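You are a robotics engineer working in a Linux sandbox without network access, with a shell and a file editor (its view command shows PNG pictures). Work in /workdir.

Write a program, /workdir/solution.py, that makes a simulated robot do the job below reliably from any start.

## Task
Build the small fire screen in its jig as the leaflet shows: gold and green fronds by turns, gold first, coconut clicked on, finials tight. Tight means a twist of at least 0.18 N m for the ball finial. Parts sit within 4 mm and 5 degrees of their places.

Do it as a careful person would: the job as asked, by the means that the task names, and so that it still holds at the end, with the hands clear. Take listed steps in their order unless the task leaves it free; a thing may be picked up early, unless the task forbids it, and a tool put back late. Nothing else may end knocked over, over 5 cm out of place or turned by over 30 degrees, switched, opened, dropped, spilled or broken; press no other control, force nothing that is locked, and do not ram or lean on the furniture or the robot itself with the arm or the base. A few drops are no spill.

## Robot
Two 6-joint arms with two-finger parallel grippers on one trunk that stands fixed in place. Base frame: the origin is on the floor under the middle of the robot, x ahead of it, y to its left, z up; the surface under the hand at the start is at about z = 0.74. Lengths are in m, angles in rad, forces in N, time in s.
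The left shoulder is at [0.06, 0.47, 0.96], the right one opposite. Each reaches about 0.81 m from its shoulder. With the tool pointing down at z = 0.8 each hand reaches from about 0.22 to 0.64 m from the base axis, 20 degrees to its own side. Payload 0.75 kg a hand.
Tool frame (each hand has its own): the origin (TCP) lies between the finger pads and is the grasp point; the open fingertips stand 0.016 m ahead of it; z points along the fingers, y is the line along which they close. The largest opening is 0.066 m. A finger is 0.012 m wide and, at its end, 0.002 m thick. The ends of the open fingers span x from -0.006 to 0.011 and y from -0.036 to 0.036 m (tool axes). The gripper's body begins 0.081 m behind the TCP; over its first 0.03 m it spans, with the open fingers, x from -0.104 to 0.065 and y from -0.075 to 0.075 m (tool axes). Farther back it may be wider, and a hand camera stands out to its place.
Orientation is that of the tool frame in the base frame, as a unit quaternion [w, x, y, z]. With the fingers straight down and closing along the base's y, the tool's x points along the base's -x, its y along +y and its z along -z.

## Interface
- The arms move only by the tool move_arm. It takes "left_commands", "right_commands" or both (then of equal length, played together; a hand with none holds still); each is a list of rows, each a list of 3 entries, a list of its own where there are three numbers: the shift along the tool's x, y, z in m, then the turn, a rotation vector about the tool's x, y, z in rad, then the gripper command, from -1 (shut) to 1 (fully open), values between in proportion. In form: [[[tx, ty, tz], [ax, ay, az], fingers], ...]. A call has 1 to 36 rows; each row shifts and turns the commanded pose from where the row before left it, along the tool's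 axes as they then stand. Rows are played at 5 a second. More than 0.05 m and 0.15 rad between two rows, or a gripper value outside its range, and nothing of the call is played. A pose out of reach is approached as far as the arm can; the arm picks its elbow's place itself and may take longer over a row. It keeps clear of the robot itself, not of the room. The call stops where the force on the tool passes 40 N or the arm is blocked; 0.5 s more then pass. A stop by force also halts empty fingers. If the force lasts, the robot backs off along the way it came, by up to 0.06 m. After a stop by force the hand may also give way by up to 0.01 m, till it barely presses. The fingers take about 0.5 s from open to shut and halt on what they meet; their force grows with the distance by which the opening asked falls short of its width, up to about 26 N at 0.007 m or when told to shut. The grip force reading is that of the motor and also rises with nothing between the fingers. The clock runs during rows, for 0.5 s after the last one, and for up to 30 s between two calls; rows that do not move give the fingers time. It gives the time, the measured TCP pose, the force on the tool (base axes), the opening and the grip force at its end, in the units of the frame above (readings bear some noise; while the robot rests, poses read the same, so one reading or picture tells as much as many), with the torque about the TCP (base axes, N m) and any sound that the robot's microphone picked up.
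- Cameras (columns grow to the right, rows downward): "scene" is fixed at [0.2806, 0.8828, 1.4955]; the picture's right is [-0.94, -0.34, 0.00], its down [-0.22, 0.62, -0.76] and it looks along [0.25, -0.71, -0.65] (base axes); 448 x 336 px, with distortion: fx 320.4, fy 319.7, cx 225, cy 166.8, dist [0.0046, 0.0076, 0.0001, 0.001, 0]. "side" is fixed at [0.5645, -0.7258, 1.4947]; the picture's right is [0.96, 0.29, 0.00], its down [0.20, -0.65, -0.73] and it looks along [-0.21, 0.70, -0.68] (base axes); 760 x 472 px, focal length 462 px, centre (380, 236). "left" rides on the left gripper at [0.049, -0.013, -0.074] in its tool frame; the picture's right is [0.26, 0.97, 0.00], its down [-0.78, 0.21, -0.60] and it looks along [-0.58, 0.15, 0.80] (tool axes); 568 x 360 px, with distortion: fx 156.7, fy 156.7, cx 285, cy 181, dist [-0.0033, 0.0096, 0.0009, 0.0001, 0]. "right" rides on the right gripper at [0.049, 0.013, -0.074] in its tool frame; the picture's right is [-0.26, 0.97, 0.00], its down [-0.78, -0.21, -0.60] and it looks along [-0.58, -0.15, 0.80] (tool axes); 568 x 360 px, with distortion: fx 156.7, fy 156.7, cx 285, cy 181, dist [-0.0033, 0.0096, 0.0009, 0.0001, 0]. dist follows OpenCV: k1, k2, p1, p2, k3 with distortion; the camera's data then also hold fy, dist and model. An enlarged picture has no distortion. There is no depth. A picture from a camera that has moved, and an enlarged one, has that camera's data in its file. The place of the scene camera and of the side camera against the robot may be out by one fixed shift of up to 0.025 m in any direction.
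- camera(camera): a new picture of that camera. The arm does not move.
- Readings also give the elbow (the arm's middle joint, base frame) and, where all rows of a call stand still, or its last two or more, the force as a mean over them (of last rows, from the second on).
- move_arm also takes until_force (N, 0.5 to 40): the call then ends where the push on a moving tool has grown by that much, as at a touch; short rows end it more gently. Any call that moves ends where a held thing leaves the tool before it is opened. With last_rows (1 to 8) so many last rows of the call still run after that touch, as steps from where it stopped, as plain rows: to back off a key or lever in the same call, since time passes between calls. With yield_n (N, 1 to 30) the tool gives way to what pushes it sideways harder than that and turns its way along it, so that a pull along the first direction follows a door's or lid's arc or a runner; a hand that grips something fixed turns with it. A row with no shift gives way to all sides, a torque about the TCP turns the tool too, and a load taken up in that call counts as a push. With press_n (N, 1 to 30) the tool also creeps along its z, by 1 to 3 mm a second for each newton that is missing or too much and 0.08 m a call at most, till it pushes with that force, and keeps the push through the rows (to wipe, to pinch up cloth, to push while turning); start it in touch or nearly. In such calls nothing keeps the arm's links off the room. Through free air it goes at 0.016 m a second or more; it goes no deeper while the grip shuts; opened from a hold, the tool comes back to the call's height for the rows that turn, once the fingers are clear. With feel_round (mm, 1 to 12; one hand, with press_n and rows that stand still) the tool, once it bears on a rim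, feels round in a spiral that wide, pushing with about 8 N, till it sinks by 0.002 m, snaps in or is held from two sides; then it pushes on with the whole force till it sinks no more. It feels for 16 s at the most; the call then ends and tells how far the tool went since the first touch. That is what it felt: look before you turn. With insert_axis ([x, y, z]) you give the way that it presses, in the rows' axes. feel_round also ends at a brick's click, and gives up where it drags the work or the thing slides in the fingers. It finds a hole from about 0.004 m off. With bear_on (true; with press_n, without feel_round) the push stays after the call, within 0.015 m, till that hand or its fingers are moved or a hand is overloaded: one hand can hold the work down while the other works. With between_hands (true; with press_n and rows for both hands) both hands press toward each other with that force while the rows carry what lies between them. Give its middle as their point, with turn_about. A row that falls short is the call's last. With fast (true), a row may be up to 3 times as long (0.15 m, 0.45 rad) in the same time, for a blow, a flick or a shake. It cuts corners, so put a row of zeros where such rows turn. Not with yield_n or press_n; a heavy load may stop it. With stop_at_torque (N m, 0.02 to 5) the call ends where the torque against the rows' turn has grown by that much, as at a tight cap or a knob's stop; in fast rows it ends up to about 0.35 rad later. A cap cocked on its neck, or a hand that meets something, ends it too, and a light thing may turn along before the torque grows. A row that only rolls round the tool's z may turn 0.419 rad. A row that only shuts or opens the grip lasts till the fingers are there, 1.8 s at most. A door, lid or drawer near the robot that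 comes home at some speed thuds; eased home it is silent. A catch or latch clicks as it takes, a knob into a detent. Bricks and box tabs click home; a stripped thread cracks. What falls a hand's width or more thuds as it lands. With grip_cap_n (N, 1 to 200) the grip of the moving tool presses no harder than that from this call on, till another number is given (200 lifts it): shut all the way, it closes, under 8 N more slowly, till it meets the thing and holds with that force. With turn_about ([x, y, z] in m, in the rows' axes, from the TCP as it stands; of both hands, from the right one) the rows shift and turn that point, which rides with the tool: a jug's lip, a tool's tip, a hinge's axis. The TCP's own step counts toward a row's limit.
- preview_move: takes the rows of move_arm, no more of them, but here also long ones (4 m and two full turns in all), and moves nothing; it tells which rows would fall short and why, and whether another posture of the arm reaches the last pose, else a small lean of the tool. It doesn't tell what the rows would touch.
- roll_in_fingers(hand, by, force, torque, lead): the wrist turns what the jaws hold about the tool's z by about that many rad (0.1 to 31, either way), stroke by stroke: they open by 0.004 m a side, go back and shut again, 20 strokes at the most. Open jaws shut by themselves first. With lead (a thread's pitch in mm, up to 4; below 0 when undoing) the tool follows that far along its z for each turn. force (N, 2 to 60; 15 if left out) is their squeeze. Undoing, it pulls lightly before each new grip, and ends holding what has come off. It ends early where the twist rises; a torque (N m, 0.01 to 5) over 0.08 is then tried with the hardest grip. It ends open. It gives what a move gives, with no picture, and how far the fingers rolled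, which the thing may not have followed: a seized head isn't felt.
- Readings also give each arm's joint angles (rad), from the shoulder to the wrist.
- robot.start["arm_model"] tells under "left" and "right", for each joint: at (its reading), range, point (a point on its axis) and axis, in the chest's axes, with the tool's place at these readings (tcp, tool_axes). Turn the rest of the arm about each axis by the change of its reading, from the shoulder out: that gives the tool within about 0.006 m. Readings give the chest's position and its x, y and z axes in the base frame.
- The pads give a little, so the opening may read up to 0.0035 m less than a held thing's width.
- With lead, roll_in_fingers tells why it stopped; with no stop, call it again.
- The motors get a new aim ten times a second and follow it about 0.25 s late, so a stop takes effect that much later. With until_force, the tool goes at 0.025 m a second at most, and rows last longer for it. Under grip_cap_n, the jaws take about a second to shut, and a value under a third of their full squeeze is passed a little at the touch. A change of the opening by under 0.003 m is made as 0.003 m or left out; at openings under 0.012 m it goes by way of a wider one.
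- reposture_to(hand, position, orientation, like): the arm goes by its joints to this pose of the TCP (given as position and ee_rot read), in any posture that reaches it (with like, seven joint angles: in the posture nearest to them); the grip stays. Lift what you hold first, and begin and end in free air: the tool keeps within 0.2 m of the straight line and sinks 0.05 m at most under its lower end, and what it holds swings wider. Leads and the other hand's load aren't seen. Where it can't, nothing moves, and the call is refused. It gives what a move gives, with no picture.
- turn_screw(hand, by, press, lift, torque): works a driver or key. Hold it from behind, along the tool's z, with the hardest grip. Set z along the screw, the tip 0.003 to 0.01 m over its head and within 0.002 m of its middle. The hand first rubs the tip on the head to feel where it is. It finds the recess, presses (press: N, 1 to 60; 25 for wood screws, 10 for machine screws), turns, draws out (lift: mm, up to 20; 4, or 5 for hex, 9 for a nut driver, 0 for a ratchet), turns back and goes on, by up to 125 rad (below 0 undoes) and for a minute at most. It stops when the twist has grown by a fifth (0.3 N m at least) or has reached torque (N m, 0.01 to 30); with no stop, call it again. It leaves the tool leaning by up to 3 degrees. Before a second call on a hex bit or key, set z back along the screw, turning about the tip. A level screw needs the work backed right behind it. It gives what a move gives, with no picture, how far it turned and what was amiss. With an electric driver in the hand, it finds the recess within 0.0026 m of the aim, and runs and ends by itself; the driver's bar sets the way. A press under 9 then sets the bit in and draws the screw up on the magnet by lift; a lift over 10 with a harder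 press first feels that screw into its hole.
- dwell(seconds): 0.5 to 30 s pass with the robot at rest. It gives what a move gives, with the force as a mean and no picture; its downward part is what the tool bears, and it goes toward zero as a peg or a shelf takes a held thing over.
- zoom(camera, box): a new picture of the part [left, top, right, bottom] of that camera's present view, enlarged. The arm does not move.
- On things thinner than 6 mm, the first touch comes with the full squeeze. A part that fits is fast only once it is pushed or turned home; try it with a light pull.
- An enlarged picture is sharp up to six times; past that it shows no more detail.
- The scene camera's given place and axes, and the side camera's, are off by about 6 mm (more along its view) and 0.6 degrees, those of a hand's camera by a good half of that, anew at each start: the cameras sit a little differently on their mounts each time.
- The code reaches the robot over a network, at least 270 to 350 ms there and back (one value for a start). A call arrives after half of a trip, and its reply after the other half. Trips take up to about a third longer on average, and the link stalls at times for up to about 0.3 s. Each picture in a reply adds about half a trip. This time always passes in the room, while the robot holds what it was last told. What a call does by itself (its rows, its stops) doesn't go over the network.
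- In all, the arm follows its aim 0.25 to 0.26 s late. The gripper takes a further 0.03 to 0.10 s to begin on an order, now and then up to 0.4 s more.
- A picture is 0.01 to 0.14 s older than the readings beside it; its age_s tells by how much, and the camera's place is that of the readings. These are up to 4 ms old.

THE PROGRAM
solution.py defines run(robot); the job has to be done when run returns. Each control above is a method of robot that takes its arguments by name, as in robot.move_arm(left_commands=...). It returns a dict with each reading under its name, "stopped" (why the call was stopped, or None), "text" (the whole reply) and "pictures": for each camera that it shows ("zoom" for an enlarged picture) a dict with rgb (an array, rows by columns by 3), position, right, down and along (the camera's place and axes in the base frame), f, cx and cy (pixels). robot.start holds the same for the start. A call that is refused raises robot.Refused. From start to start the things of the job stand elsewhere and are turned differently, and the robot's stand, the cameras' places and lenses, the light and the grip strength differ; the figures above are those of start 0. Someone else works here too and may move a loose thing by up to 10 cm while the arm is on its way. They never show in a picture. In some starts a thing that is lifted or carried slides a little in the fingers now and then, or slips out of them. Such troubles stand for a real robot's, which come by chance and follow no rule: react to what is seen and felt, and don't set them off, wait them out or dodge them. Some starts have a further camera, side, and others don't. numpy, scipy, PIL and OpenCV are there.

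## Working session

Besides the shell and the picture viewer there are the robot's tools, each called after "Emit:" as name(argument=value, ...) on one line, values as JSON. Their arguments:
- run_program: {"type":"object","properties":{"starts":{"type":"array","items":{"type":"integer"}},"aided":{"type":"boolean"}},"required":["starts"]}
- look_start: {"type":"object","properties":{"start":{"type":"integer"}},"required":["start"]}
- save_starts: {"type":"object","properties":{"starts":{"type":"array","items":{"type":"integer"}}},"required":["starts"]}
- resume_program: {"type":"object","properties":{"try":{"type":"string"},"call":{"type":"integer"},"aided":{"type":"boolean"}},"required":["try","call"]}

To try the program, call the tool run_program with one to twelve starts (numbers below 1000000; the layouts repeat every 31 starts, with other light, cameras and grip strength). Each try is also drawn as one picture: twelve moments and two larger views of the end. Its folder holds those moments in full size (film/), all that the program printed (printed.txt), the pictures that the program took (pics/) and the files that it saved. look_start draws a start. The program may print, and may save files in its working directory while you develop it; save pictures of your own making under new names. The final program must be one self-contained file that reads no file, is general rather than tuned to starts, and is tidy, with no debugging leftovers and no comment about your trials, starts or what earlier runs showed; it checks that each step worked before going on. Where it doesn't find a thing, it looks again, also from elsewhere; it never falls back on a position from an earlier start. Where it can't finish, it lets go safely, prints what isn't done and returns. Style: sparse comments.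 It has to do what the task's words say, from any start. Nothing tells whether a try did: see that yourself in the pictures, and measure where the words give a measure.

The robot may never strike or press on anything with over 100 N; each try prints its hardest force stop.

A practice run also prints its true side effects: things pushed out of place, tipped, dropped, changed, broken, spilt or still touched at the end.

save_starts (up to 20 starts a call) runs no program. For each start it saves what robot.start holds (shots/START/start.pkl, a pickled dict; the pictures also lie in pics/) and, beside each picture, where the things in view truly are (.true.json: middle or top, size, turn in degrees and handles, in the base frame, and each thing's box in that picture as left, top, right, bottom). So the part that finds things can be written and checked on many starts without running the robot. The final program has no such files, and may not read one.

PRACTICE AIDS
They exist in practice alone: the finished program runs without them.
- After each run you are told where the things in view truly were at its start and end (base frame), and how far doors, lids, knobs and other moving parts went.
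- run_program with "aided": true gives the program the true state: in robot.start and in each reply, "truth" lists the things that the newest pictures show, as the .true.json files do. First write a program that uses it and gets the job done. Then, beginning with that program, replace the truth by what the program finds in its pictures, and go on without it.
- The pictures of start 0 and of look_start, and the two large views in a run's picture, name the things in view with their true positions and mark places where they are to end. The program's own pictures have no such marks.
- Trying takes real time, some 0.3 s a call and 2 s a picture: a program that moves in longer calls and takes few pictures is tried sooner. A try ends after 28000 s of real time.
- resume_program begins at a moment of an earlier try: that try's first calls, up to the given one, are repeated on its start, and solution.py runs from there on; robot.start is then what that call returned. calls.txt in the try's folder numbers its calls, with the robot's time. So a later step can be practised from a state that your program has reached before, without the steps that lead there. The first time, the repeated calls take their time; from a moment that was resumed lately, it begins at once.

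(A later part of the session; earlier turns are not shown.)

View /workdir/v/b.png

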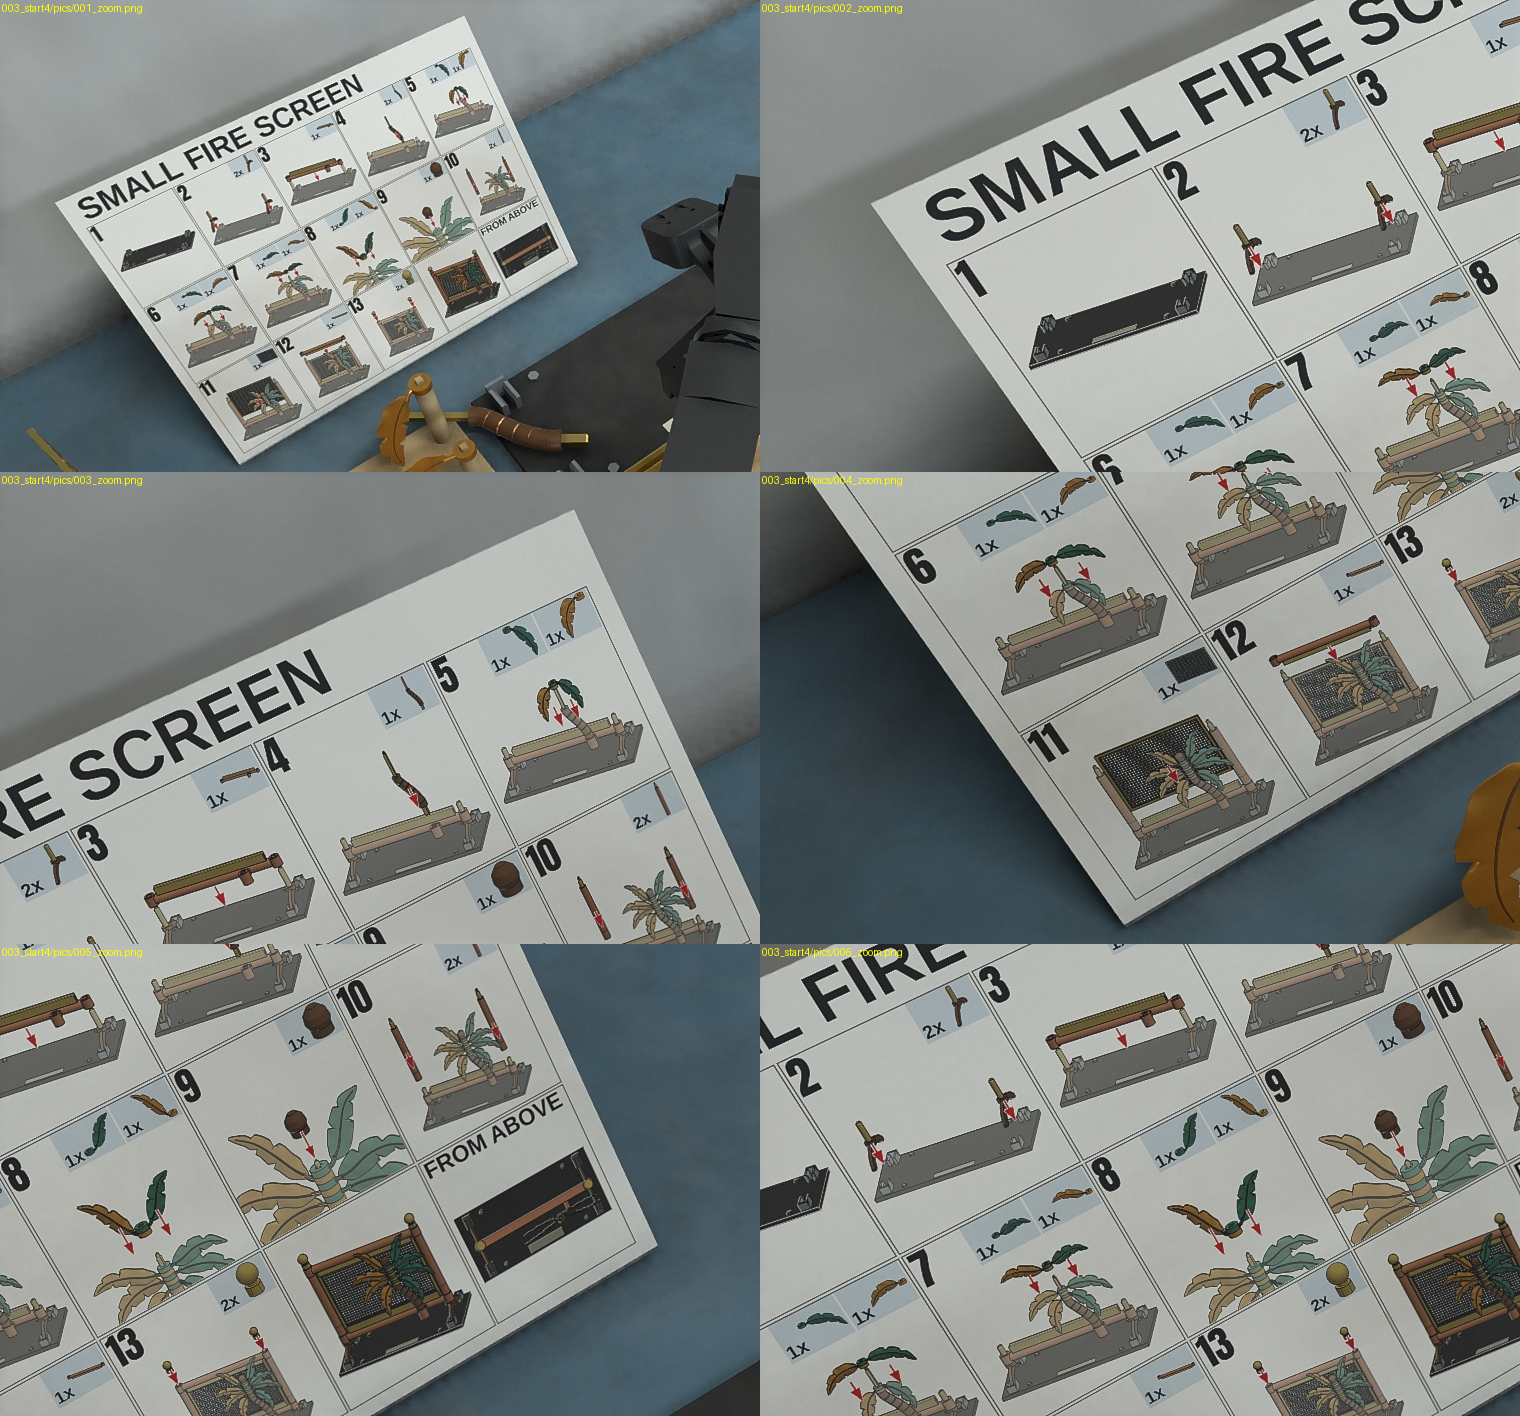

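View /workdir/runs/003_start4/film.png

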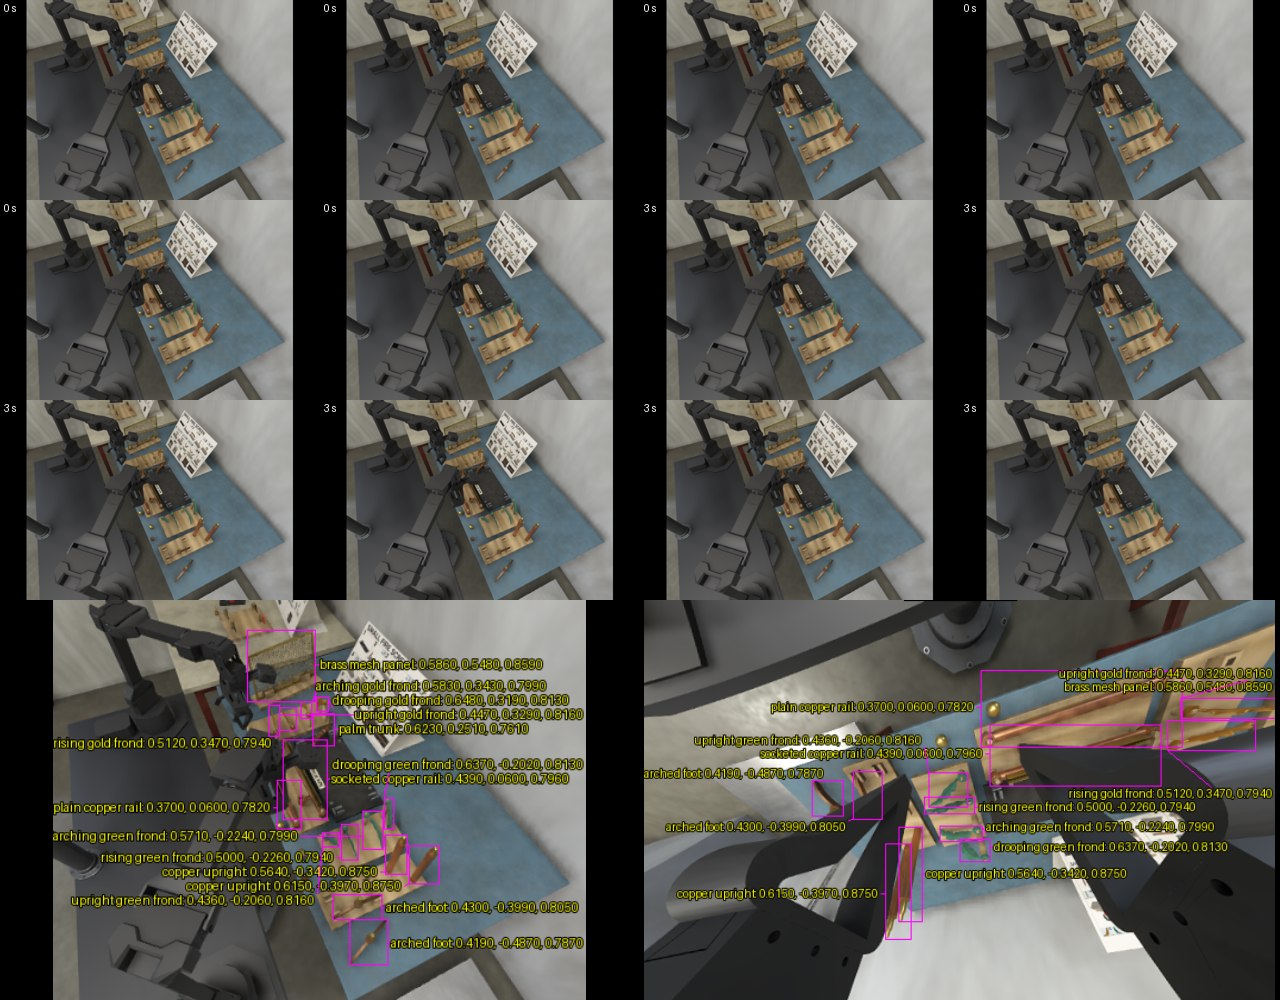

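```bash
cd /workdir; which gcc g++ cc clang; python3 -c "
import numpy,scipy,cv2,PIL;print(numpy.__version__,scipy.__version__,cv2.__version__,PIL.__version__)
import pkgutil;print([m.name for m in pkgutil.iter_modules() if 'site-packages' in str(m.module_finder)])"; lscpu | grep -E "Model name|Flags" | cut -c1-900
cat > solution.py <<'E'
import numpy as np, time, os
def run(robot):
    print(os.getcwd(), os.cpu_count(), os.listdir('.'))
    def show(r,t):
        print('wall',round(time.time()-t,2), list(r['pictures']), r['stopped'])
        print(r['text'])
    t=time.time(); r=robot.move_arm(left_commands=[[[0,0,-0.02],[0,0,0],1]]*3); show(r,t)
    print([k for k in r])
    t=time.time(); r=robot.move_arm(left_commands=[[[0,0,0],[0,0,0],1]]*3); show(r,t)
    t=time.time(); r=robot.move_arm(left_commands=[[[0,0.003,0],[0,0,0],0]]*36); show(r,t)
    t=time.time(); r=robot.camera(camera='left'); show(r,t); print([k for k in r])
    t=time.time(); r=robot.camera(camera='scene'); show(r,t)
    t=time.time(); r=robot.zoom(camera='left',box=[0,0,568,360]); show(r,t);print([k for k in r])
    t=time.time(); r=robot.zoom(camera='left',box=[142,40,426,220]); show(r,t)
    t=time.time(); r=robot.zoom(camera='left',box=[240,120,335,180]); show(r,t)
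    t=time.time(); r=robot.zoom(camera='scene',box=[240,120,335,180]); show(r,t)
    t=time.time(); r=robot.dwell(seconds=10); show(r,t)
    t=time.time(); r=robot.preview_move(left_commands=[[[-0.5,0.0,0],[0,0,0],0]]); show(r,t)
    t=time.time(); r=robot.reposture_to(hand='left',position=[0.45,0.3,1.05],orientation=[0,0,1,0]); show(r,t)
E
```

```text
2.3.5 1.16.1 4.12.0 12.3.0
['OpenGL', 'PIL', 'absl', 'etils', 'fsspec', 'glfw', 'importlib_resources', 'mujoco', 'numpy', 'scipy', 'typing_extensions', 'zipp']
which: no gcc in (/usr/local/sbin:/usr/local/bin:/usr/sbin:/usr/bin:/sbin:/bin)
which: no g++ in (/usr/local/sbin:/usr/local/bin:/usr/sbin:/usr/bin:/sbin:/bin)
which: no cc in (/usr/local/sbin:/usr/local/bin:/usr/sbin:/usr/bin:/sbin:/bin)
which: no clang in (/usr/local/sbin:/usr/local/bin:/usr/sbin:/usr/bin:/sbin:/bin)
bash: lscpu: command not found
```

Emit:
run_program(starts=[0,1,2,3])

```text
start 0: the program ran to its end; ended at 28 s after 12 calls; force stops 0; side effects: none; picture: runs/004_start0/film.png
truly, at the start (base frame, m): socketed copper rail middle [0.369, 0.1, 0.796], turned -90.0 degrees; plain copper rail middle [0.3, 0.1, 0.782], turned -90.0 degrees; arched foot middle [0.414, -0.328, 0.805], turned -94.0 degrees; copper upright middle [0.548, -0.339, 0.875], turned -94.0 degrees; arched foot middle [0.451, -0.419, 0.796], turned 96.0 degrees; copper upright middle [0.594, -0.397, 0.875], turned -94.0 degrees; brass mesh panel middle [0.543, 0.591, 0.859], turned 0.0 degrees; palm trunk middle [0.489, 0.145, 0.76], turned -179.0 degrees; drooping gold frond middle [0.572, 0.363, 0.813], turned -92.0 degrees; arching gold frond middle [0.507, 0.389, 0.799], turned -92.0 degrees; rising gold frond middle [0.437, 0.395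, 0.794], turned -92.0 degrees; upright gold frond middle [0.371, 0.379, 0.816], turned -92.0 degrees; drooping green frond middle [0.647, -0.175, 0.813], turned -94.0 degrees; arching green frond middle [0.581, -0.194, 0.799], turned -94.0 degrees; rising green frond middle [0.51, -0.193, 0.794], turned -94.0 degrees; upright green frond middle [0.446, -0.17, 0.816], turned -94.0 degrees
truly, at the end (base frame, m): socketed copper rail middle [0.369, 0.1, 0.796], turned -90.0 degrees; plain copper rail middle [0.3, 0.1, 0.782], turned -90.0 degrees; arched foot middle [0.414, -0.328, 0.805], turned -94.0 degrees; copper upright middle [0.548, -0.339, 0.875], turned -94.0 degrees; arched foot middle [0.451, -0.419, 0.796], turned 96.0 degrees; copper upright middle [0.594, -0.397, 0.875], turned -94.0 degrees; brass mesh panel middle [0.543, 0.591, 0.859], turned 0.0 degrees; palm trunk middle [0.489, 0.145, 0.76], turned -179.0 degrees; drooping gold frond middle [0.572, 0.363, 0.813], turned -92.0 degrees; arching gold frond middle [0.507, 0.389, 0.799], turned -92.0 degrees; rising gold frond middle [0.437, 0.395, 0.794], turned -92.0 degrees; upright gold frond middle [0.371, 0.379, 0.816], turned -92.0 degrees; drooping green frond middle [0.647, -0.175, 0.813], turned -94.0 degrees; arching green frond middle [0.581, -0.194, 0.799], turned -94.0 degrees; rising green frond middle [0.51, -0.193, 0.794], turned -94.0 degrees; upright green frond middle [0.446, -0.17, 0.816], turned -94.0 degrees
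659
right_gripper_force: 0.0
right_joint angles: [0.735, 0.232, 0.0, 1.447, 0.0, 1.478, 0.731]
right_elbow: [0.1541, -0.3849, 1.2381]
left joints allow a turn about the tool's z of: [3.665, -2.269]
chest position: [0.0, -0.0, 0.9598]
chest axes: [[1.0, 0.0, 0.0], [0.0, 1.0, 0.0], [0.0, 0.0, 1.0]]
wall 1.99 ['left'] None
taken
['stopped', 'text', 'taken', 'pictures']
wall 1.59 ['scene'] None
taken
wall 1.43 ['zoom'] None
1.01 times; it has an f, cx and cy of its own
['stopped', 'text', '1.01 times; it has an f, cx and cy of its own', 'pictures']
wall 1.43 ['zoom'] None
1.99 times; it has an f, cx and cy of its own
wall 1.53 ['zoom'] None
5.95 times; it has an f, cx and cy of its own
wall 1.64 ['zoom'] None
4.72 times; it has an f, cx and cy of its own
wall 9.48 [] None
time_s: 25.5
left_position: [0.3417, 0.1996, 1.0838]
left_ee_rot: [-0.009, 0.001, 1.0, 0.008]
left_wrist_force: [1.8, -1.7, 0.4]
left_mean force: [2.15, -2.18, 1.04]
left_wrist_torque: [0.05, 0.01, 0.02]
left_grip_width: 0.033
left_gripper_force: 0.1
left_joint angles: [0.764, 0.127, 0.0, 1.332, 0.0, 1.707, 0.761]
left_elbow: [0.1299, 0.4032, 1.25]
right_position: [0.3731, -0.1868, 1.0061]
right_ee_rot: [-0.005, -0.002, 1.0, -0.005]
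right_wrist_force: [0.5, -0.3, -0.8]
right_mean force: [0.09, 0.14, 0.15]
right_wrist_torque: [0.01, -0.02, -0.03]
right_grip_width: 0.0659
right_gripper_force: 0.1
right_joint angles: [0.735, 0.232, 0.0, 1.449, 0.0, 1.478, 0.731]
right_elbow: [0.1541, -0.3849, 1.2381]
chest position: [0.0, -0.0, 0.9598]
chest axes: [[1.0, 0.0, 0.0], [0.0, 1.0, 0.0], [0.0, 0.0, 1.0]]
wall 1.11 [] None
left hand would fall short: row 1 (row 1: the arm is stretched; short by 0.35 m and 0.0 rad; no clear posture reaches the last pose from here)
wall 1.49 [] None
time_s: 27.3
left_position: [0.4468, 0.302, 1.0432]
left_ee_rot: [-0.01, -0.001, 1.0, 0.004]
left_wrist_force: [-3.8, 2.1, -1.3]
left_wrist_torque: [0.04, 0.08, 0.04]
left_grip_width: 0.033
left_gripper_force: 0.1
left_joint angles: [0.408, 0.229, 0.0, 1.328, 0.002, 1.606, 0.408]
left_elbow: [0.176, 0.4199, 1.2389]
right_position: [0.3731, -0.1868, 1.0061]
right_ee_rot: [-0.005, -0.002, 1.0, -0.005]
right_wrist_force: [-0.9, 0.2, 0.6]
right_wrist_torque: [-0.01, -0.01, 0.03]
right_grip_width: 0.0659
right_gripper_force: 0.1
right_joint angles: [0.735, 0.232, 0.0, 1.449, 0.0, 1.478, 0.731]
right_elbow: [0.1541, -0.3849, 1.2381]
chest position: [0.0, -0.0, 0.9598]
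chest axes: [[1.0, 0.0, 0.0], [0.0, 1.0, 0.0], [0.0, 0.0, 1.0]]

start 1: the program ran to its end; ended at 26 s after 12 calls; force stops 0; side effects: none; picture: runs/004_start1/film.png
truly, at the start (base frame, m): socketed copper rail middle [0.422, 0.014, 0.796], turned -93.0 degrees; plain copper rail middle [0.354, 0.017, 0.782], turned -93.0 degrees; arched foot middle [0.497, -0.526, 0.804], turned 176.0 degrees; copper upright middle [0.59, -0.447, 0.875], turned -97.0 degrees; arched foot middle [0.449, -0.561, 0.796], turned 175.0 degrees; copper upright middle [0.633, -0.508, 0.875], turned -97.0 degrees; brass mesh panel middle [0.524, 0.436, 0.859], turned 2.0 degrees; palm trunk middle [0.584, 0.509, 0.76], turned 166.0 degrees; drooping gold frond middle [0.648, 0.269, 0.813], turned -90.0 degrees; arching gold frond middle [0.583, 0.293, 0.799], turned -90.0 degrees; rising gold frond middle [0.512, 0.297, 0.794], turned -90.0 degrees; upright gold frond middle [0.447, 0.279, 0.816], turned -90.0 degrees; drooping green frond middle [0.637, -0.253, 0.813], turned -89.0 degrees; arching green frond middle [0.572, -0.277, 0.799], turned -90.0 degrees; rising green frond middle [0.501, -0.282, 0.794], turned -89.0 degrees; upright green frond middle [0.437, -0.264, 0.816], turned -90.0 degrees
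truly, at the end (base frame, m): socketed copper rail middle [0.422, 0.014, 0.796], turned -93.0 degrees; plain copper rail middle [0.354, 0.017, 0.782], turned -93.0 degrees; arched foot middle [0.497, -0.526, 0.804], turned 176.0 degrees; copper upright middle [0.59, -0.447, 0.875], turned -97.0 degrees; arched foot middle [0.449, -0.561, 0.796], turned 175.0 degrees; copper upright middle [0.633, -0.508, 0.875], turned -97.0 degrees; brass mesh panel middle [0.524, 0.436, 0.859], turned 2.0 degrees; palm trunk middle [0.584, 0.509, 0.76], turned 166.0 degrees; drooping gold frond middle [0.648, 0.269, 0.813], turned -90.0 degrees; arching gold frond middle [0.583, 0.293, 0.799], turned -90.0 degrees; rising gold frond middle [0.512, 0.297, 0.794], turned -90.0 degrees; upright gold frond middle [0.447, 0.279, 0.816], turned -90.0 degrees; drooping green frond middle [0.637, -0.253, 0.813], turned -89.0 degrees; arching green frond middle [0.572, -0.277, 0.799], turned -90.0 degrees; rising green frond middle [0.501, -0.282, 0.794], turned -89.0 degrees; upright green frond middle [0.437, -0.264, 0.816], turned -90.0 degrees
t_gripper_force: 0.1
right_joint angles: [0.571, -0.031, 0.0, 1.552, -0.002, 1.637, 0.567]
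right_elbow: [0.1019, -0.443, 1.262]
left joints allow a turn about the tool's z of: [3.84, -2.269]
chest position: [-0.0001, -0.0001, 0.96]
chest axes: [[1.0, 0.0, 0.0], [0.0, 1.0, 0.0], [0.0, 0.0, 1.0]]
wall 2.55 ['left'] None
taken
['stopped', 'text', 'taken', 'pictures']
wall 1.67 ['scene'] None
taken
wall 1.35 ['zoom'] None
1.01 times; it has an f, cx and cy of its own
['stopped', 'text', '1.01 times; it has an f, cx and cy of its own', 'pictures']
wall 1.3 ['zoom'] None
1.99 times; it has an f, cx and cy of its own
wall 1.26 ['zoom'] None
5.95 times; it has an f, cx and cy of its own
wall 1.12 ['zoom'] None
4.72 times; it has an f, cx and cy of its own
wall 9.47 [] None
time_s: 24.4
left_position: [0.3459, 0.1761, 1.0429]
left_ee_rot: [-0.008, 0.002, 1.0, 0.01]
left_wrist_force: [2.0, -1.9, 0.1]
left_mean force: [2.22, -2.39, 0.81]
left_wrist_torque: [0.04, 0.06, 0.0]
left_grip_width: 0.033
left_gripper_force: 0.1
left_joint angles: [0.801, 0.19, 0.0, 1.384, 0.0, 1.593, 0.796]
left_elbow: [0.14, 0.387, 1.243]
right_position: [0.3519, -0.283, 1.0777]
right_ee_rot: [-0.005, -0.001, 1.0, -0.004]
right_wrist_force: [-0.9, -0.3, -0.8]
right_mean force: [-0.23, -0.16, -0.24]
right_wrist_torque: [-0.03, 0.0, 0.01]
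right_grip_width: 0.066
right_gripper_force: 0.1
right_joint angles: [0.571, -0.031, 0.0, 1.55, -0.002, 1.639, 0.567]
right_elbow: [0.1019, -0.443, 1.262]
chest position: [-0.0001, -0.0001, 0.96]
chest axes: [[1.0, 0.0, 0.0], [0.0, 1.0, 0.0], [0.0, 0.0, 1.0]]
wall 1.1 [] None
left hand would fall short: row 1 (row 1: the arm is stretched; short by 0.341 m and 0.0 rad; no clear posture reaches the last pose from here)
wall 1.46 [] None
time_s: 26.2
left_position: [0.4482, 0.3015, 1.0432]
left_ee_rot: [-0.006, -0.001, 1.0, 0.003]
left_wrist_force: [-4.7, 1.0, -1.6]
left_wrist_torque: [-0.04, -0.1, -0.02]
left_grip_width: 0.033
left_gripper_force: 0.0
left_joint angles: [0.41, 0.229, 0.0, 1.328, 0.0, 1.6, 0.412]
left_elbow: [0.176, 0.4201, 1.239]
right_position: [0.3519, -0.283, 1.0777]
right_ee_rot: [-0.005, -0.001, 1.0, -0.004]
right_wrist_force: [-0.6, -0.5, 0.0]
right_wrist_torque: [0.01, 0.01, -0.05]
right_grip_width: 0.066
right_gripper_force: 0.1
right_joint angles: [0.571, -0.031, 0.0, 1.55, -0.002, 1.639, 0.567]
right_elbow: [0.1019, -0.443, 1.262]
chest position: [-0.0001, -0.0001, 0.96]
chest axes: [[1.0, 0.0, 0.0], [0.0, 1.0, 0.0], [0.0, 0.0, 1.0]]

start 2: the program ran to its end; ended at 27 s after 12 calls; force stops 0; side effects: none; picture: runs/004_start2/film.png
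truly, at the start (base frame, m): socketed copper rail middle [0.383, -0.003, 0.796], turned -89.0 degrees; plain copper rail middle [0.314, -0.005, 0.782], turned -89.0 degrees; arched foot middle [0.348, -0.528, 0.787], turned 94.0 degrees; copper upright middle [0.548, -0.409, 0.875], turned -91.0 degrees; arched foot middle [0.412, -0.462, 0.805], turned -91.0 degrees; copper upright middle [0.597, -0.464, 0.875], turned -91.0 degrees; brass mesh panel middle [0.464, 0.497, 0.859], turned 14.0 degrees; palm trunk middle [0.477, -0.003, 0.761], turned -57.0 degrees; drooping gold frond middle [0.58, 0.27, 0.813], turned -87.0 degrees; arching gold frond middle [0.514, 0.29, 0.799], turned -87.0 degrees; rising gold frond middle [0.442, 0.29, 0.794], turned -87.0 degrees; upright gold frond middle [0.379, 0.268, 0.816], turned -87.0 degrees; drooping green frond middle [0.613, -0.267, 0.813], turned -92.0 degrees; arching green frond middle [0.547, -0.289, 0.799], turned -92.0 degrees; rising green frond middle [0.476, -0.29, 0.794], turned -92.0 degrees; upright green frond middle [0.412, -0.27, 0.816], turned -92.0 degrees
truly, at the end (base frame, m): socketed copper rail middle [0.383, -0.003, 0.796], turned -89.0 degrees; plain copper rail middle [0.314, -0.005, 0.782], turned -89.0 degrees; arched foot middle [0.348, -0.528, 0.787], turned 94.0 degrees; copper upright middle [0.548, -0.409, 0.875], turned -91.0 degrees; arched foot middle [0.412, -0.462, 0.805], turned -91.0 degrees; copper upright middle [0.597, -0.464, 0.875], turned -91.0 degrees; brass mesh panel middle [0.464, 0.497, 0.859], turned 14.0 degrees; palm trunk middle [0.477, -0.003, 0.761], turned -57.0 degrees; drooping gold frond middle [0.58, 0.27, 0.813], turned -87.0 degrees; arching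 gold frond middle [0.514, 0.29, 0.799], turned -87.0 degrees; rising gold frond middle [0.442, 0.29, 0.794], turned -87.0 degrees; upright gold frond middle [0.379, 0.268, 0.816], turned -87.0 degrees; drooping green frond middle [0.613, -0.267, 0.813], turned -92.0 degrees; arching green frond middle [0.547, -0.289, 0.799], turned -92.0 degrees; rising green frond middle [0.476, -0.29, 0.794], turned -92.0 degrees; upright green frond middle [0.412, -0.27, 0.816], turned -92.0 degrees
dth: 0.066
right_gripper_force: 0.1
right_joint angles: [0.25, 0.18, 0.0, 1.454, -0.002, 1.525, 0.248]
right_elbow: [0.1689, -0.442, 1.245]
left joints allow a turn about the tool's z of: [3.84, -2.269]
chest position: [-0.0, 0.0, 0.9599]
chest axes: [[1.0, 0.0, 0.0], [0.0, 1.0, 0.0], [0.0, 0.0, 1.0]]
wall 2.16 ['left'] None
taken
['stopped', 'text', 'taken', 'pictures']
wall 1.24 ['scene'] None
taken
wall 1.4 ['zoom'] None
1.01 times; it has an f, cx and cy of its own
['stopped', 'text', '1.01 times; it has an f, cx and cy of its own', 'pictures']
wall 1.41 ['zoom'] None
1.99 times; it has an f, cx and cy of its own
wall 1.37 ['zoom'] None
5.95 times; it has an f, cx and cy of its own
wall 1.25 ['zoom'] None
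4.73 times; it has an f, cx and cy of its own
wall 9.11 [] None
time_s: 24.9
left_position: [0.343, 0.1895, 1.0439]
left_ee_rot: [-0.007, 0.003, 1.0, 0.008]
left_wrist_force: [1.5, -2.0, -0.6]
left_mean force: [2.1, -2.29, 0.56]
left_wrist_torque: [0.01, 0.03, -0.02]
left_grip_width: 0.0329
left_gripper_force: 0.2
left_joint angles: [0.782, 0.147, 0.0, 1.438, 0.0, 1.578, 0.775]
left_elbow: [0.1331, 0.398, 1.2481]
right_position: [0.4558, -0.3692, 1.026]
right_ee_rot: [-0.008, -0.001, 1.0, -0.003]
right_wrist_force: [0.1, -0.1, -0.4]
right_mean force: [-0.19, -0.1, -0.1]
right_wrist_torque: [0.02, -0.05, 0.02]
right_grip_width: 0.066
right_gripper_force: 0.0
right_joint angles: [0.25, 0.18, 0.0, 1.454, 0.0, 1.525, 0.248]
right_elbow: [0.169, -0.442, 1.244]
chest position: [-0.0, 0.0, 0.9599]
chest axes: [[1.0, 0.0, 0.0], [0.0, 1.0, 0.0], [0.0, 0.0, 1.0]]
wall 1.14 [] None
left hand would fall short: row 1 (row 1: the arm is stretched; short by 0.332 m and 0.0 rad; no clear posture reaches the last pose from here)
wall 1.5 [] None
time_s: 26.8
left_position: [0.4483, 0.3008, 1.0437]
left_ee_rot: [-0.007, -0.002, 1.0, 0.005]
left_wrist_force: [-3.8, 1.8, -1.8]
left_wrist_torque: [-0.05, -0.07, 0.01]
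left_grip_width: 0.0329
left_gripper_force: 0.0
left_joint angles: [0.412, 0.232, 0.0, 1.321, -0.003, 1.606, 0.415]
left_elbow: [0.1759, 0.419, 1.2381]
right_position: [0.4558, -0.3692, 1.026]
right_ee_rot: [-0.008, -0.001, 1.0, -0.003]
right_wrist_force: [0.2, -0.2, -0.4]
right_wrist_torque: [-0.02, -0.07, -0.03]
right_grip_width: 0.066
right_gripper_force: 0.2
right_joint angles: [0.25, 0.18, 0.0, 1.454, 0.0, 1.525, 0.248]
right_elbow: [0.169, -0.442, 1.244]
chest position: [-0.0, 0.0, 0.9599]
chest axes: [[1.0, 0.0, 0.0], [0.0, 1.0, 0.0], [0.0, 0.0, 1.0]]

start 3: the program ran to its end; ended at 26 s after 12 calls; force stops 0; side effects: none; picture: runs/004_start3/film.png
truly, at the start (base frame, m): socketed copper rail middle [0.374, 0.106, 0.796], turned -91.0 degrees; plain copper rail middle [0.305, 0.107, 0.782], turned -91.0 degrees; arched foot middle [0.436, -0.377, 0.805], turned -69.0 degrees; copper upright middle [0.562, -0.328, 0.875], turned -69.0 degrees; arched foot middle [0.521, -0.454, 0.796], turned 146.0 degrees; copper upright middle [0.628, -0.361, 0.875], turned -69.0 degrees; brass mesh panel middle [0.444, 0.559, 0.859], turned 9.0 degrees; palm trunk middle [0.462, 0.12, 0.76], turned -168.0 degrees; drooping gold frond middle [0.598, 0.369, 0.813], turned -90.0 degrees; arching gold frond middle [0.533, 0.393, 0.799], turned -90.0 degrees; rising gold frond middle [0.462, 0.397, 0.794], turned -90.0 degrees; upright gold frond middle [0.397, 0.379, 0.816], turned -90.0 degrees; drooping green frond middle [0.599, -0.156, 0.813], turned -90.0 degrees; arching green frond middle [0.534, -0.18, 0.799], turned -90.0 degrees; rising green frond middle [0.463, -0.183, 0.794], turned -90.0 degrees; upright green frond middle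 [0.398, -0.165, 0.816], turned -90.0 degrees
truly, at the end (base frame, m): socketed copper rail middle [0.374, 0.106, 0.796], turned -91.0 degrees; plain copper rail middle [0.305, 0.107, 0.782], turned -91.0 degrees; arched foot middle [0.436, -0.377, 0.805], turned -69.0 degrees; copper upright middle [0.562, -0.328, 0.875], turned -69.0 degrees; arched foot middle [0.521, -0.454, 0.796], turned 146.0 degrees; copper upright middle [0.628, -0.361, 0.875], turned -69.0 degrees; brass mesh panel middle [0.444, 0.559, 0.859], turned 9.0 degrees; palm trunk middle [0.462, 0.12, 0.76], turned -168.0 degrees; drooping gold frond middle [0.598, 0.369, 0.813], turned -90.0 degrees; arching gold frond middle [0.533, 0.393, 0.799], turned -90.0 degrees; rising gold frond middle [0.462, 0.397, 0.794], turned -90.0 degrees; upright gold frond middle [0.397, 0.379, 0.816], turned -90.0 degrees; drooping green frond middle [0.599, -0.156, 0.813], turned -90.0 degrees; arching green frond middle [0.534, -0.18, 0.799], turned -90.0 degrees; rising green frond middle [0.463, -0.183, 0.794], turned -90.0 degrees; upright green frond middle [0.398, -0.165, 0.816], turned -90.0 degrees
per_force: 0.0
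right_joint angles: [0.869, 0.058, 0.0, 1.454, 0.0, 1.644, 0.866]
right_elbow: [0.11, -0.4109, 1.256]
left joints allow a turn about the tool's z of: [3.491, -2.443]
chest position: [-0.0001, 0.0001, 0.9599]
chest axes: [[1.0, 0.0, 0.0], [0.0, 1.0, 0.0], [0.0, 0.0, 1.0]]
wall 2.13 ['left'] None
taken
['stopped', 'text', 'taken', 'pictures']
wall 1.48 ['scene'] None
taken
wall 1.5 ['zoom'] None
1.01 times; it has an f, cx and cy of its own
['stopped', 'text', '1.01 times; it has an f, cx and cy of its own', 'pictures']
wall 1.42 ['zoom'] None
1.99 times; it has an f, cx and cy of its own
wall 1.33 ['zoom'] None
5.95 times; it has an f, cx and cy of its own
wall 1.56 ['zoom'] None
4.72 times; it has an f, cx and cy of its own
wall 8.91 [] None
time_s: 24.0
left_position: [0.385, 0.2699, 1.044]
left_ee_rot: [-0.009, 0.002, 1.0, 0.006]
left_wrist_force: [2.2, -1.7, 0.1]
left_mean force: [2.42, -1.62, 0.36]
left_wrist_torque: [0.05, 0.04, 0.02]
left_grip_width: 0.0331
left_gripper_force: 0.0
left_joint angles: [0.552, 0.091, 0.0, 1.513, 0.0, 1.562, 0.546]
left_elbow: [0.1338, 0.4251, 1.2532]
right_position: [0.3012, -0.1849, 1.0742]
right_ee_rot: [-0.004, -0.001, 1.0, -0.004]
right_wrist_force: [0.0, 1.2, -1.1]
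right_mean force: [0.21, 0.31, 0.16]
right_wrist_torque: [-0.02, -0.01, -0.01]
right_grip_width: 0.0661
right_gripper_force: 0.1
right_joint angles: [0.869, 0.058, 0.0, 1.454, 0.0, 1.642, 0.866]
right_elbow: [0.109, -0.412, 1.2559]
chest position: [-0.0001, 0.0001, 0.9599]
chest axes: [[1.0, 0.0, 0.0], [0.0, 1.0, 0.0], [0.0, 0.0, 1.0]]
wall 1.09 [] None
left hand would fall short: row 1 (row 1: the arm is stretched; short by 0.333 m and 0.0 rad; no clear posture reaches the last pose from here)
wall 1.19 [] None
time_s: 25.5
left_position: [0.4475, 0.3008, 1.0435]
left_ee_rot: [-0.006, -0.001, 1.0, 0.003]
left_wrist_force: [-4.3, 0.9, -2.2]
left_wrist_torque: [-0.07, -0.06, -0.02]
left_grip_width: 0.0331
left_gripper_force: 0.1
left_joint angles: [0.412, 0.227, 0.0, 1.328, -0.002, 1.6, 0.414]
left_elbow: [0.175, 0.42, 1.239]
right_position: [0.3012, -0.1849, 1.0742]
right_ee_rot: [-0.004, -0.001, 1.0, -0.004]
right_wrist_force: [0.9, 0.7, -1.2]
right_wrist_torque: [-0.01, 0.01, -0.03]
right_grip_width: 0.0661
right_gripper_force: 0.0
right_joint angles: [0.867, 0.058, 0.0, 1.454, 0.0, 1.642, 0.866]
right_elbow: [0.109, -0.412, 1.2559]
chest position: [-0.0001, 0.0001, 0.9599]
chest axes: [[1.0, 0.0, 0.0], [0.0, 1.0, 0.0], [0.0, 0.0, 1.0]]
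```

```bash
cd /workdir; ls runs; cat runs/*_start0/printed.txt; grep wall runs/*_start3/printed.txt
```

```text
003_start4
004_start0
004_start1
004_start2
004_start3
/workdir/runs/004_start0 2 ['.link', 'solution.py', 'printed.txt', 'pics']
wall 1.49 [] None
time_s: 1.3
left_position: [0.3401, 0.0941, 1.0871]
left_ee_rot: [-0.004, 0.001, 1.0, 0.007]
left_wrist_force: [-2.9, 4.6, -2.6]
left_wrist_torque: [-0.08, -0.02, -0.01]
left_grip_width: 0.0659
left_gripper_force: 0.2
left_joint angles: [0.93, 0.449, 0.0, 0.845, 0.0, 1.866, 0.927]
left_elbow: [0.1699, 0.323, 1.2039]
right_position: [0.3731, -0.1866, 1.0064]
right_ee_rot: [-0.005, -0.002, 1.0, -0.005]
right_wrist_force: [-0.1, 0.3, 0.3]
right_wrist_torque: [0.0, 0.05, -0.06]
right_grip_width: 0.0659
right_gripper_force: 0.1
right_joint angles: [0.737, 0.232, 0.0, 1.447, 0.0, 1.478, 0.731]
right_elbow: [0.1541, -0.3849, 1.2381]
left joints allow a turn about the tool's z of: [3.84, -2.094]
chest position: [0.0, -0.0, 0.9598]
chest axes: [[1.0, 0.0, 0.0], [0.0, 1.0, 0.0], [0.0, 0.0, 1.0]]
['stopped', 'text', 'time_s', 'left_position', 'left_ee_rot', 'left_wrist_force', 'left_wrist_torque', 'left_grip_width', 'left_gripper_force', 'left_joint angles', 'left_elbow', 'right_position', 'right_ee_rot', 'right_wrist_force', 'right_wrist_torque', 'right_grip_width', 'right_gripper_force', 'right_joint angles', 'right_elbow', "left joints allow a turn about the tool's z of", 'chest position', 'chest axes', 'pictures']
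wall 1.44 [] None
time_s: 2.8
left_position: [0.3402, 0.0941, 1.0876]
left_ee_rot: [-0.005, 0.001, 1.0, 0.007]
left_wrist_force: [-3.1, 4.2, -3.2]
left_mean force: [-3.55, 4.72, -3.09]
left_wrist_torque: [-0.09, -0.03, 0.01]
left_grip_width: 0.0659
left_gripper_force: 0.0
left_joint angles: [0.93, 0.45, 0.0, 0.841, 0.0, 1.869, 0.927]
left_elbow: [0.17, 0.322, 1.204]
right_position: [0.3731, -0.1867, 1.0063]
right_ee_rot: [-0.005, -0.002, 1.0, -0.005]
right_wrist_force: [0.3, 0.8, 0.3]
right_mean force: [0.43, 0.74, 0.28]
right_wrist_torque: [-0.02, 0.0, -0.01]
right_grip_width: 0.0659
right_gripper_force: 0.1
right_joint angles: [0.737, 0.232, 0.0, 1.447, 0.0, 1.478, 0.731]
right_elbow: [0.1541, -0.3849, 1.2381]
left joints allow a turn about the tool's z of: [3.84, -2.094]
chest position: [0.0, -0.0, 0.9598]
chest axes: [[1.0, 0.0, 0.0], [0.0, 1.0, 0.0], [0.0, 0.0, 1.0]]
wall 7.53 [] None
time_s: 10.9
left_position: [0.3424, 0.1986, 1.0835]
left_ee_rot: [-0.009, 0.002, 1.0, 0.009]
left_wrist_force: [3.6, -3.6, 2.9]
left_wrist_torque: [0.04, 0.05, -0.01]
left_grip_width: 0.033
left_gripper_force: 0.1
left_joint angles: [0.766, 0.133, 0.0, 1.325, 0.0, 1.709, 0.761]
left_elbow: [0.131, 0.4022, 1.2492]
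right_position: [0.3731, -0.1868, 1.0062]
right_ee_rot: [-0.005, -0.002, 1.0, -0.005]
right_wrist_force: [0.3, 1.2, 0.3]
right_wrist_torque: [-0.04, -0.02, 0.0]
right_grip_width: 0.0659
right_gripper_force: 0.0
right_joint angles: [0.735, 0.232, 0.0, 1.447, 0.0, 1.478, 0.731]
right_elbow: [0.1541, -0.3849, 1.2381]
left joints allow a turn about the tool's z of: [3.665, -2.269]
chest position: [0.0, -0.0, 0.9598]
chest axes: [[1.0, 0.0, 0.0], [0.0, 1.0, 0.0], [0.0, 0.0, 1.0]]
wall 1.99 ['left'] None
taken
['stopped', 'text', 'taken', 'pictures']
wall 1.59 ['scene'] None
taken
wall 1.43 ['zoom'] None
1.01 times; it has an f, cx and cy of its own
['stopped', 'text', '1.01 times; it has an f, cx and cy of its own', 'pictures']
wall 1.43 ['zoom'] None
1.99 times; it has an f, cx and cy of its own
wall 1.53 ['zoom'] None
5.95 times; it has an f, cx and cy of its own
wall 1.64 ['zoom'] None
4.72 times; it has an f, cx and cy of its own
wall 9.48 [] None
time_s: 25.5
left_position: [0.3417, 0.1996, 1.0838]
left_ee_rot: [-0.009, 0.001, 1.0, 0.008]
left_wrist_force: [1.8, -1.7, 0.4]
left_mean force: [2.15, -2.18, 1.04]
left_wrist_torque: [0.05, 0.01, 0.02]
left_grip_width: 0.033
left_gripper_force: 0.1
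left_joint angles: [0.764, 0.127, 0.0, 1.332, 0.0, 1.707, 0.761]
left_elbow: [0.1299, 0.4032, 1.25]
right_position: [0.3731, -0.1868, 1.0061]
right_ee_rot: [-0.005, -0.002, 1.0, -0.005]
right_wrist_force: [0.5, -0.3, -0.8]
right_mean force: [0.09, 0.14, 0.15]
right_wrist_torque: [0.01, -0.02, -0.03]
right_grip_width: 0.0659
right_gripper_force: 0.1
right_joint angles: [0.735, 0.232, 0.0, 1.449, 0.0, 1.478, 0.731]
right_elbow: [0.1541, -0.3849, 1.2381]
chest position: [0.0, -0.0, 0.9598]
chest axes: [[1.0, 0.0, 0.0], [0.0, 1.0, 0.0], [0.0, 0.0, 1.0]]
wall 1.11 [] None
left hand would fall short: row 1 (row 1: the arm is stretched; short by 0.35 m and 0.0 rad; no clear posture reaches the last pose from here)
wall 1.49 [] None
time_s: 27.3
left_position: [0.4468, 0.302, 1.0432]
left_ee_rot: [-0.01, -0.001, 1.0, 0.004]
left_wrist_force: [-3.8, 2.1, -1.3]
left_wrist_torque: [0.04, 0.08, 0.04]
left_grip_width: 0.033
left_gripper_force: 0.1
left_joint angles: [0.408, 0.229, 0.0, 1.328, 0.002, 1.606, 0.408]
left_elbow: [0.176, 0.4199, 1.2389]
right_position: [0.3731, -0.1868, 1.0061]
right_ee_rot: [-0.005, -0.002, 1.0, -0.005]
right_wrist_force: [-0.9, 0.2, 0.6]
right_wrist_torque: [-0.01, -0.01, 0.03]
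right_grip_width: 0.0659
right_gripper_force: 0.1
right_joint angles: [0.735, 0.232, 0.0, 1.449, 0.0, 1.478, 0.731]
right_elbow: [0.1541, -0.3849, 1.2381]
chest position: [0.0, -0.0, 0.9598]
chest axes: [[1.0, 0.0, 0.0], [0.0, 1.0, 0.0], [0.0, 0.0, 1.0]]
wall 1.42 [] None
wall 1.38 [] None
wall 7.4 [] None
wall 2.13 ['left'] None
wall 1.48 ['scene'] None
wall 1.5 ['zoom'] None
wall 1.42 ['zoom'] None
wall 1.33 ['zoom'] None
wall 1.56 ['zoom'] None
wall 8.91 [] None
wall 1.09 [] None
wall 1.19 [] None
```

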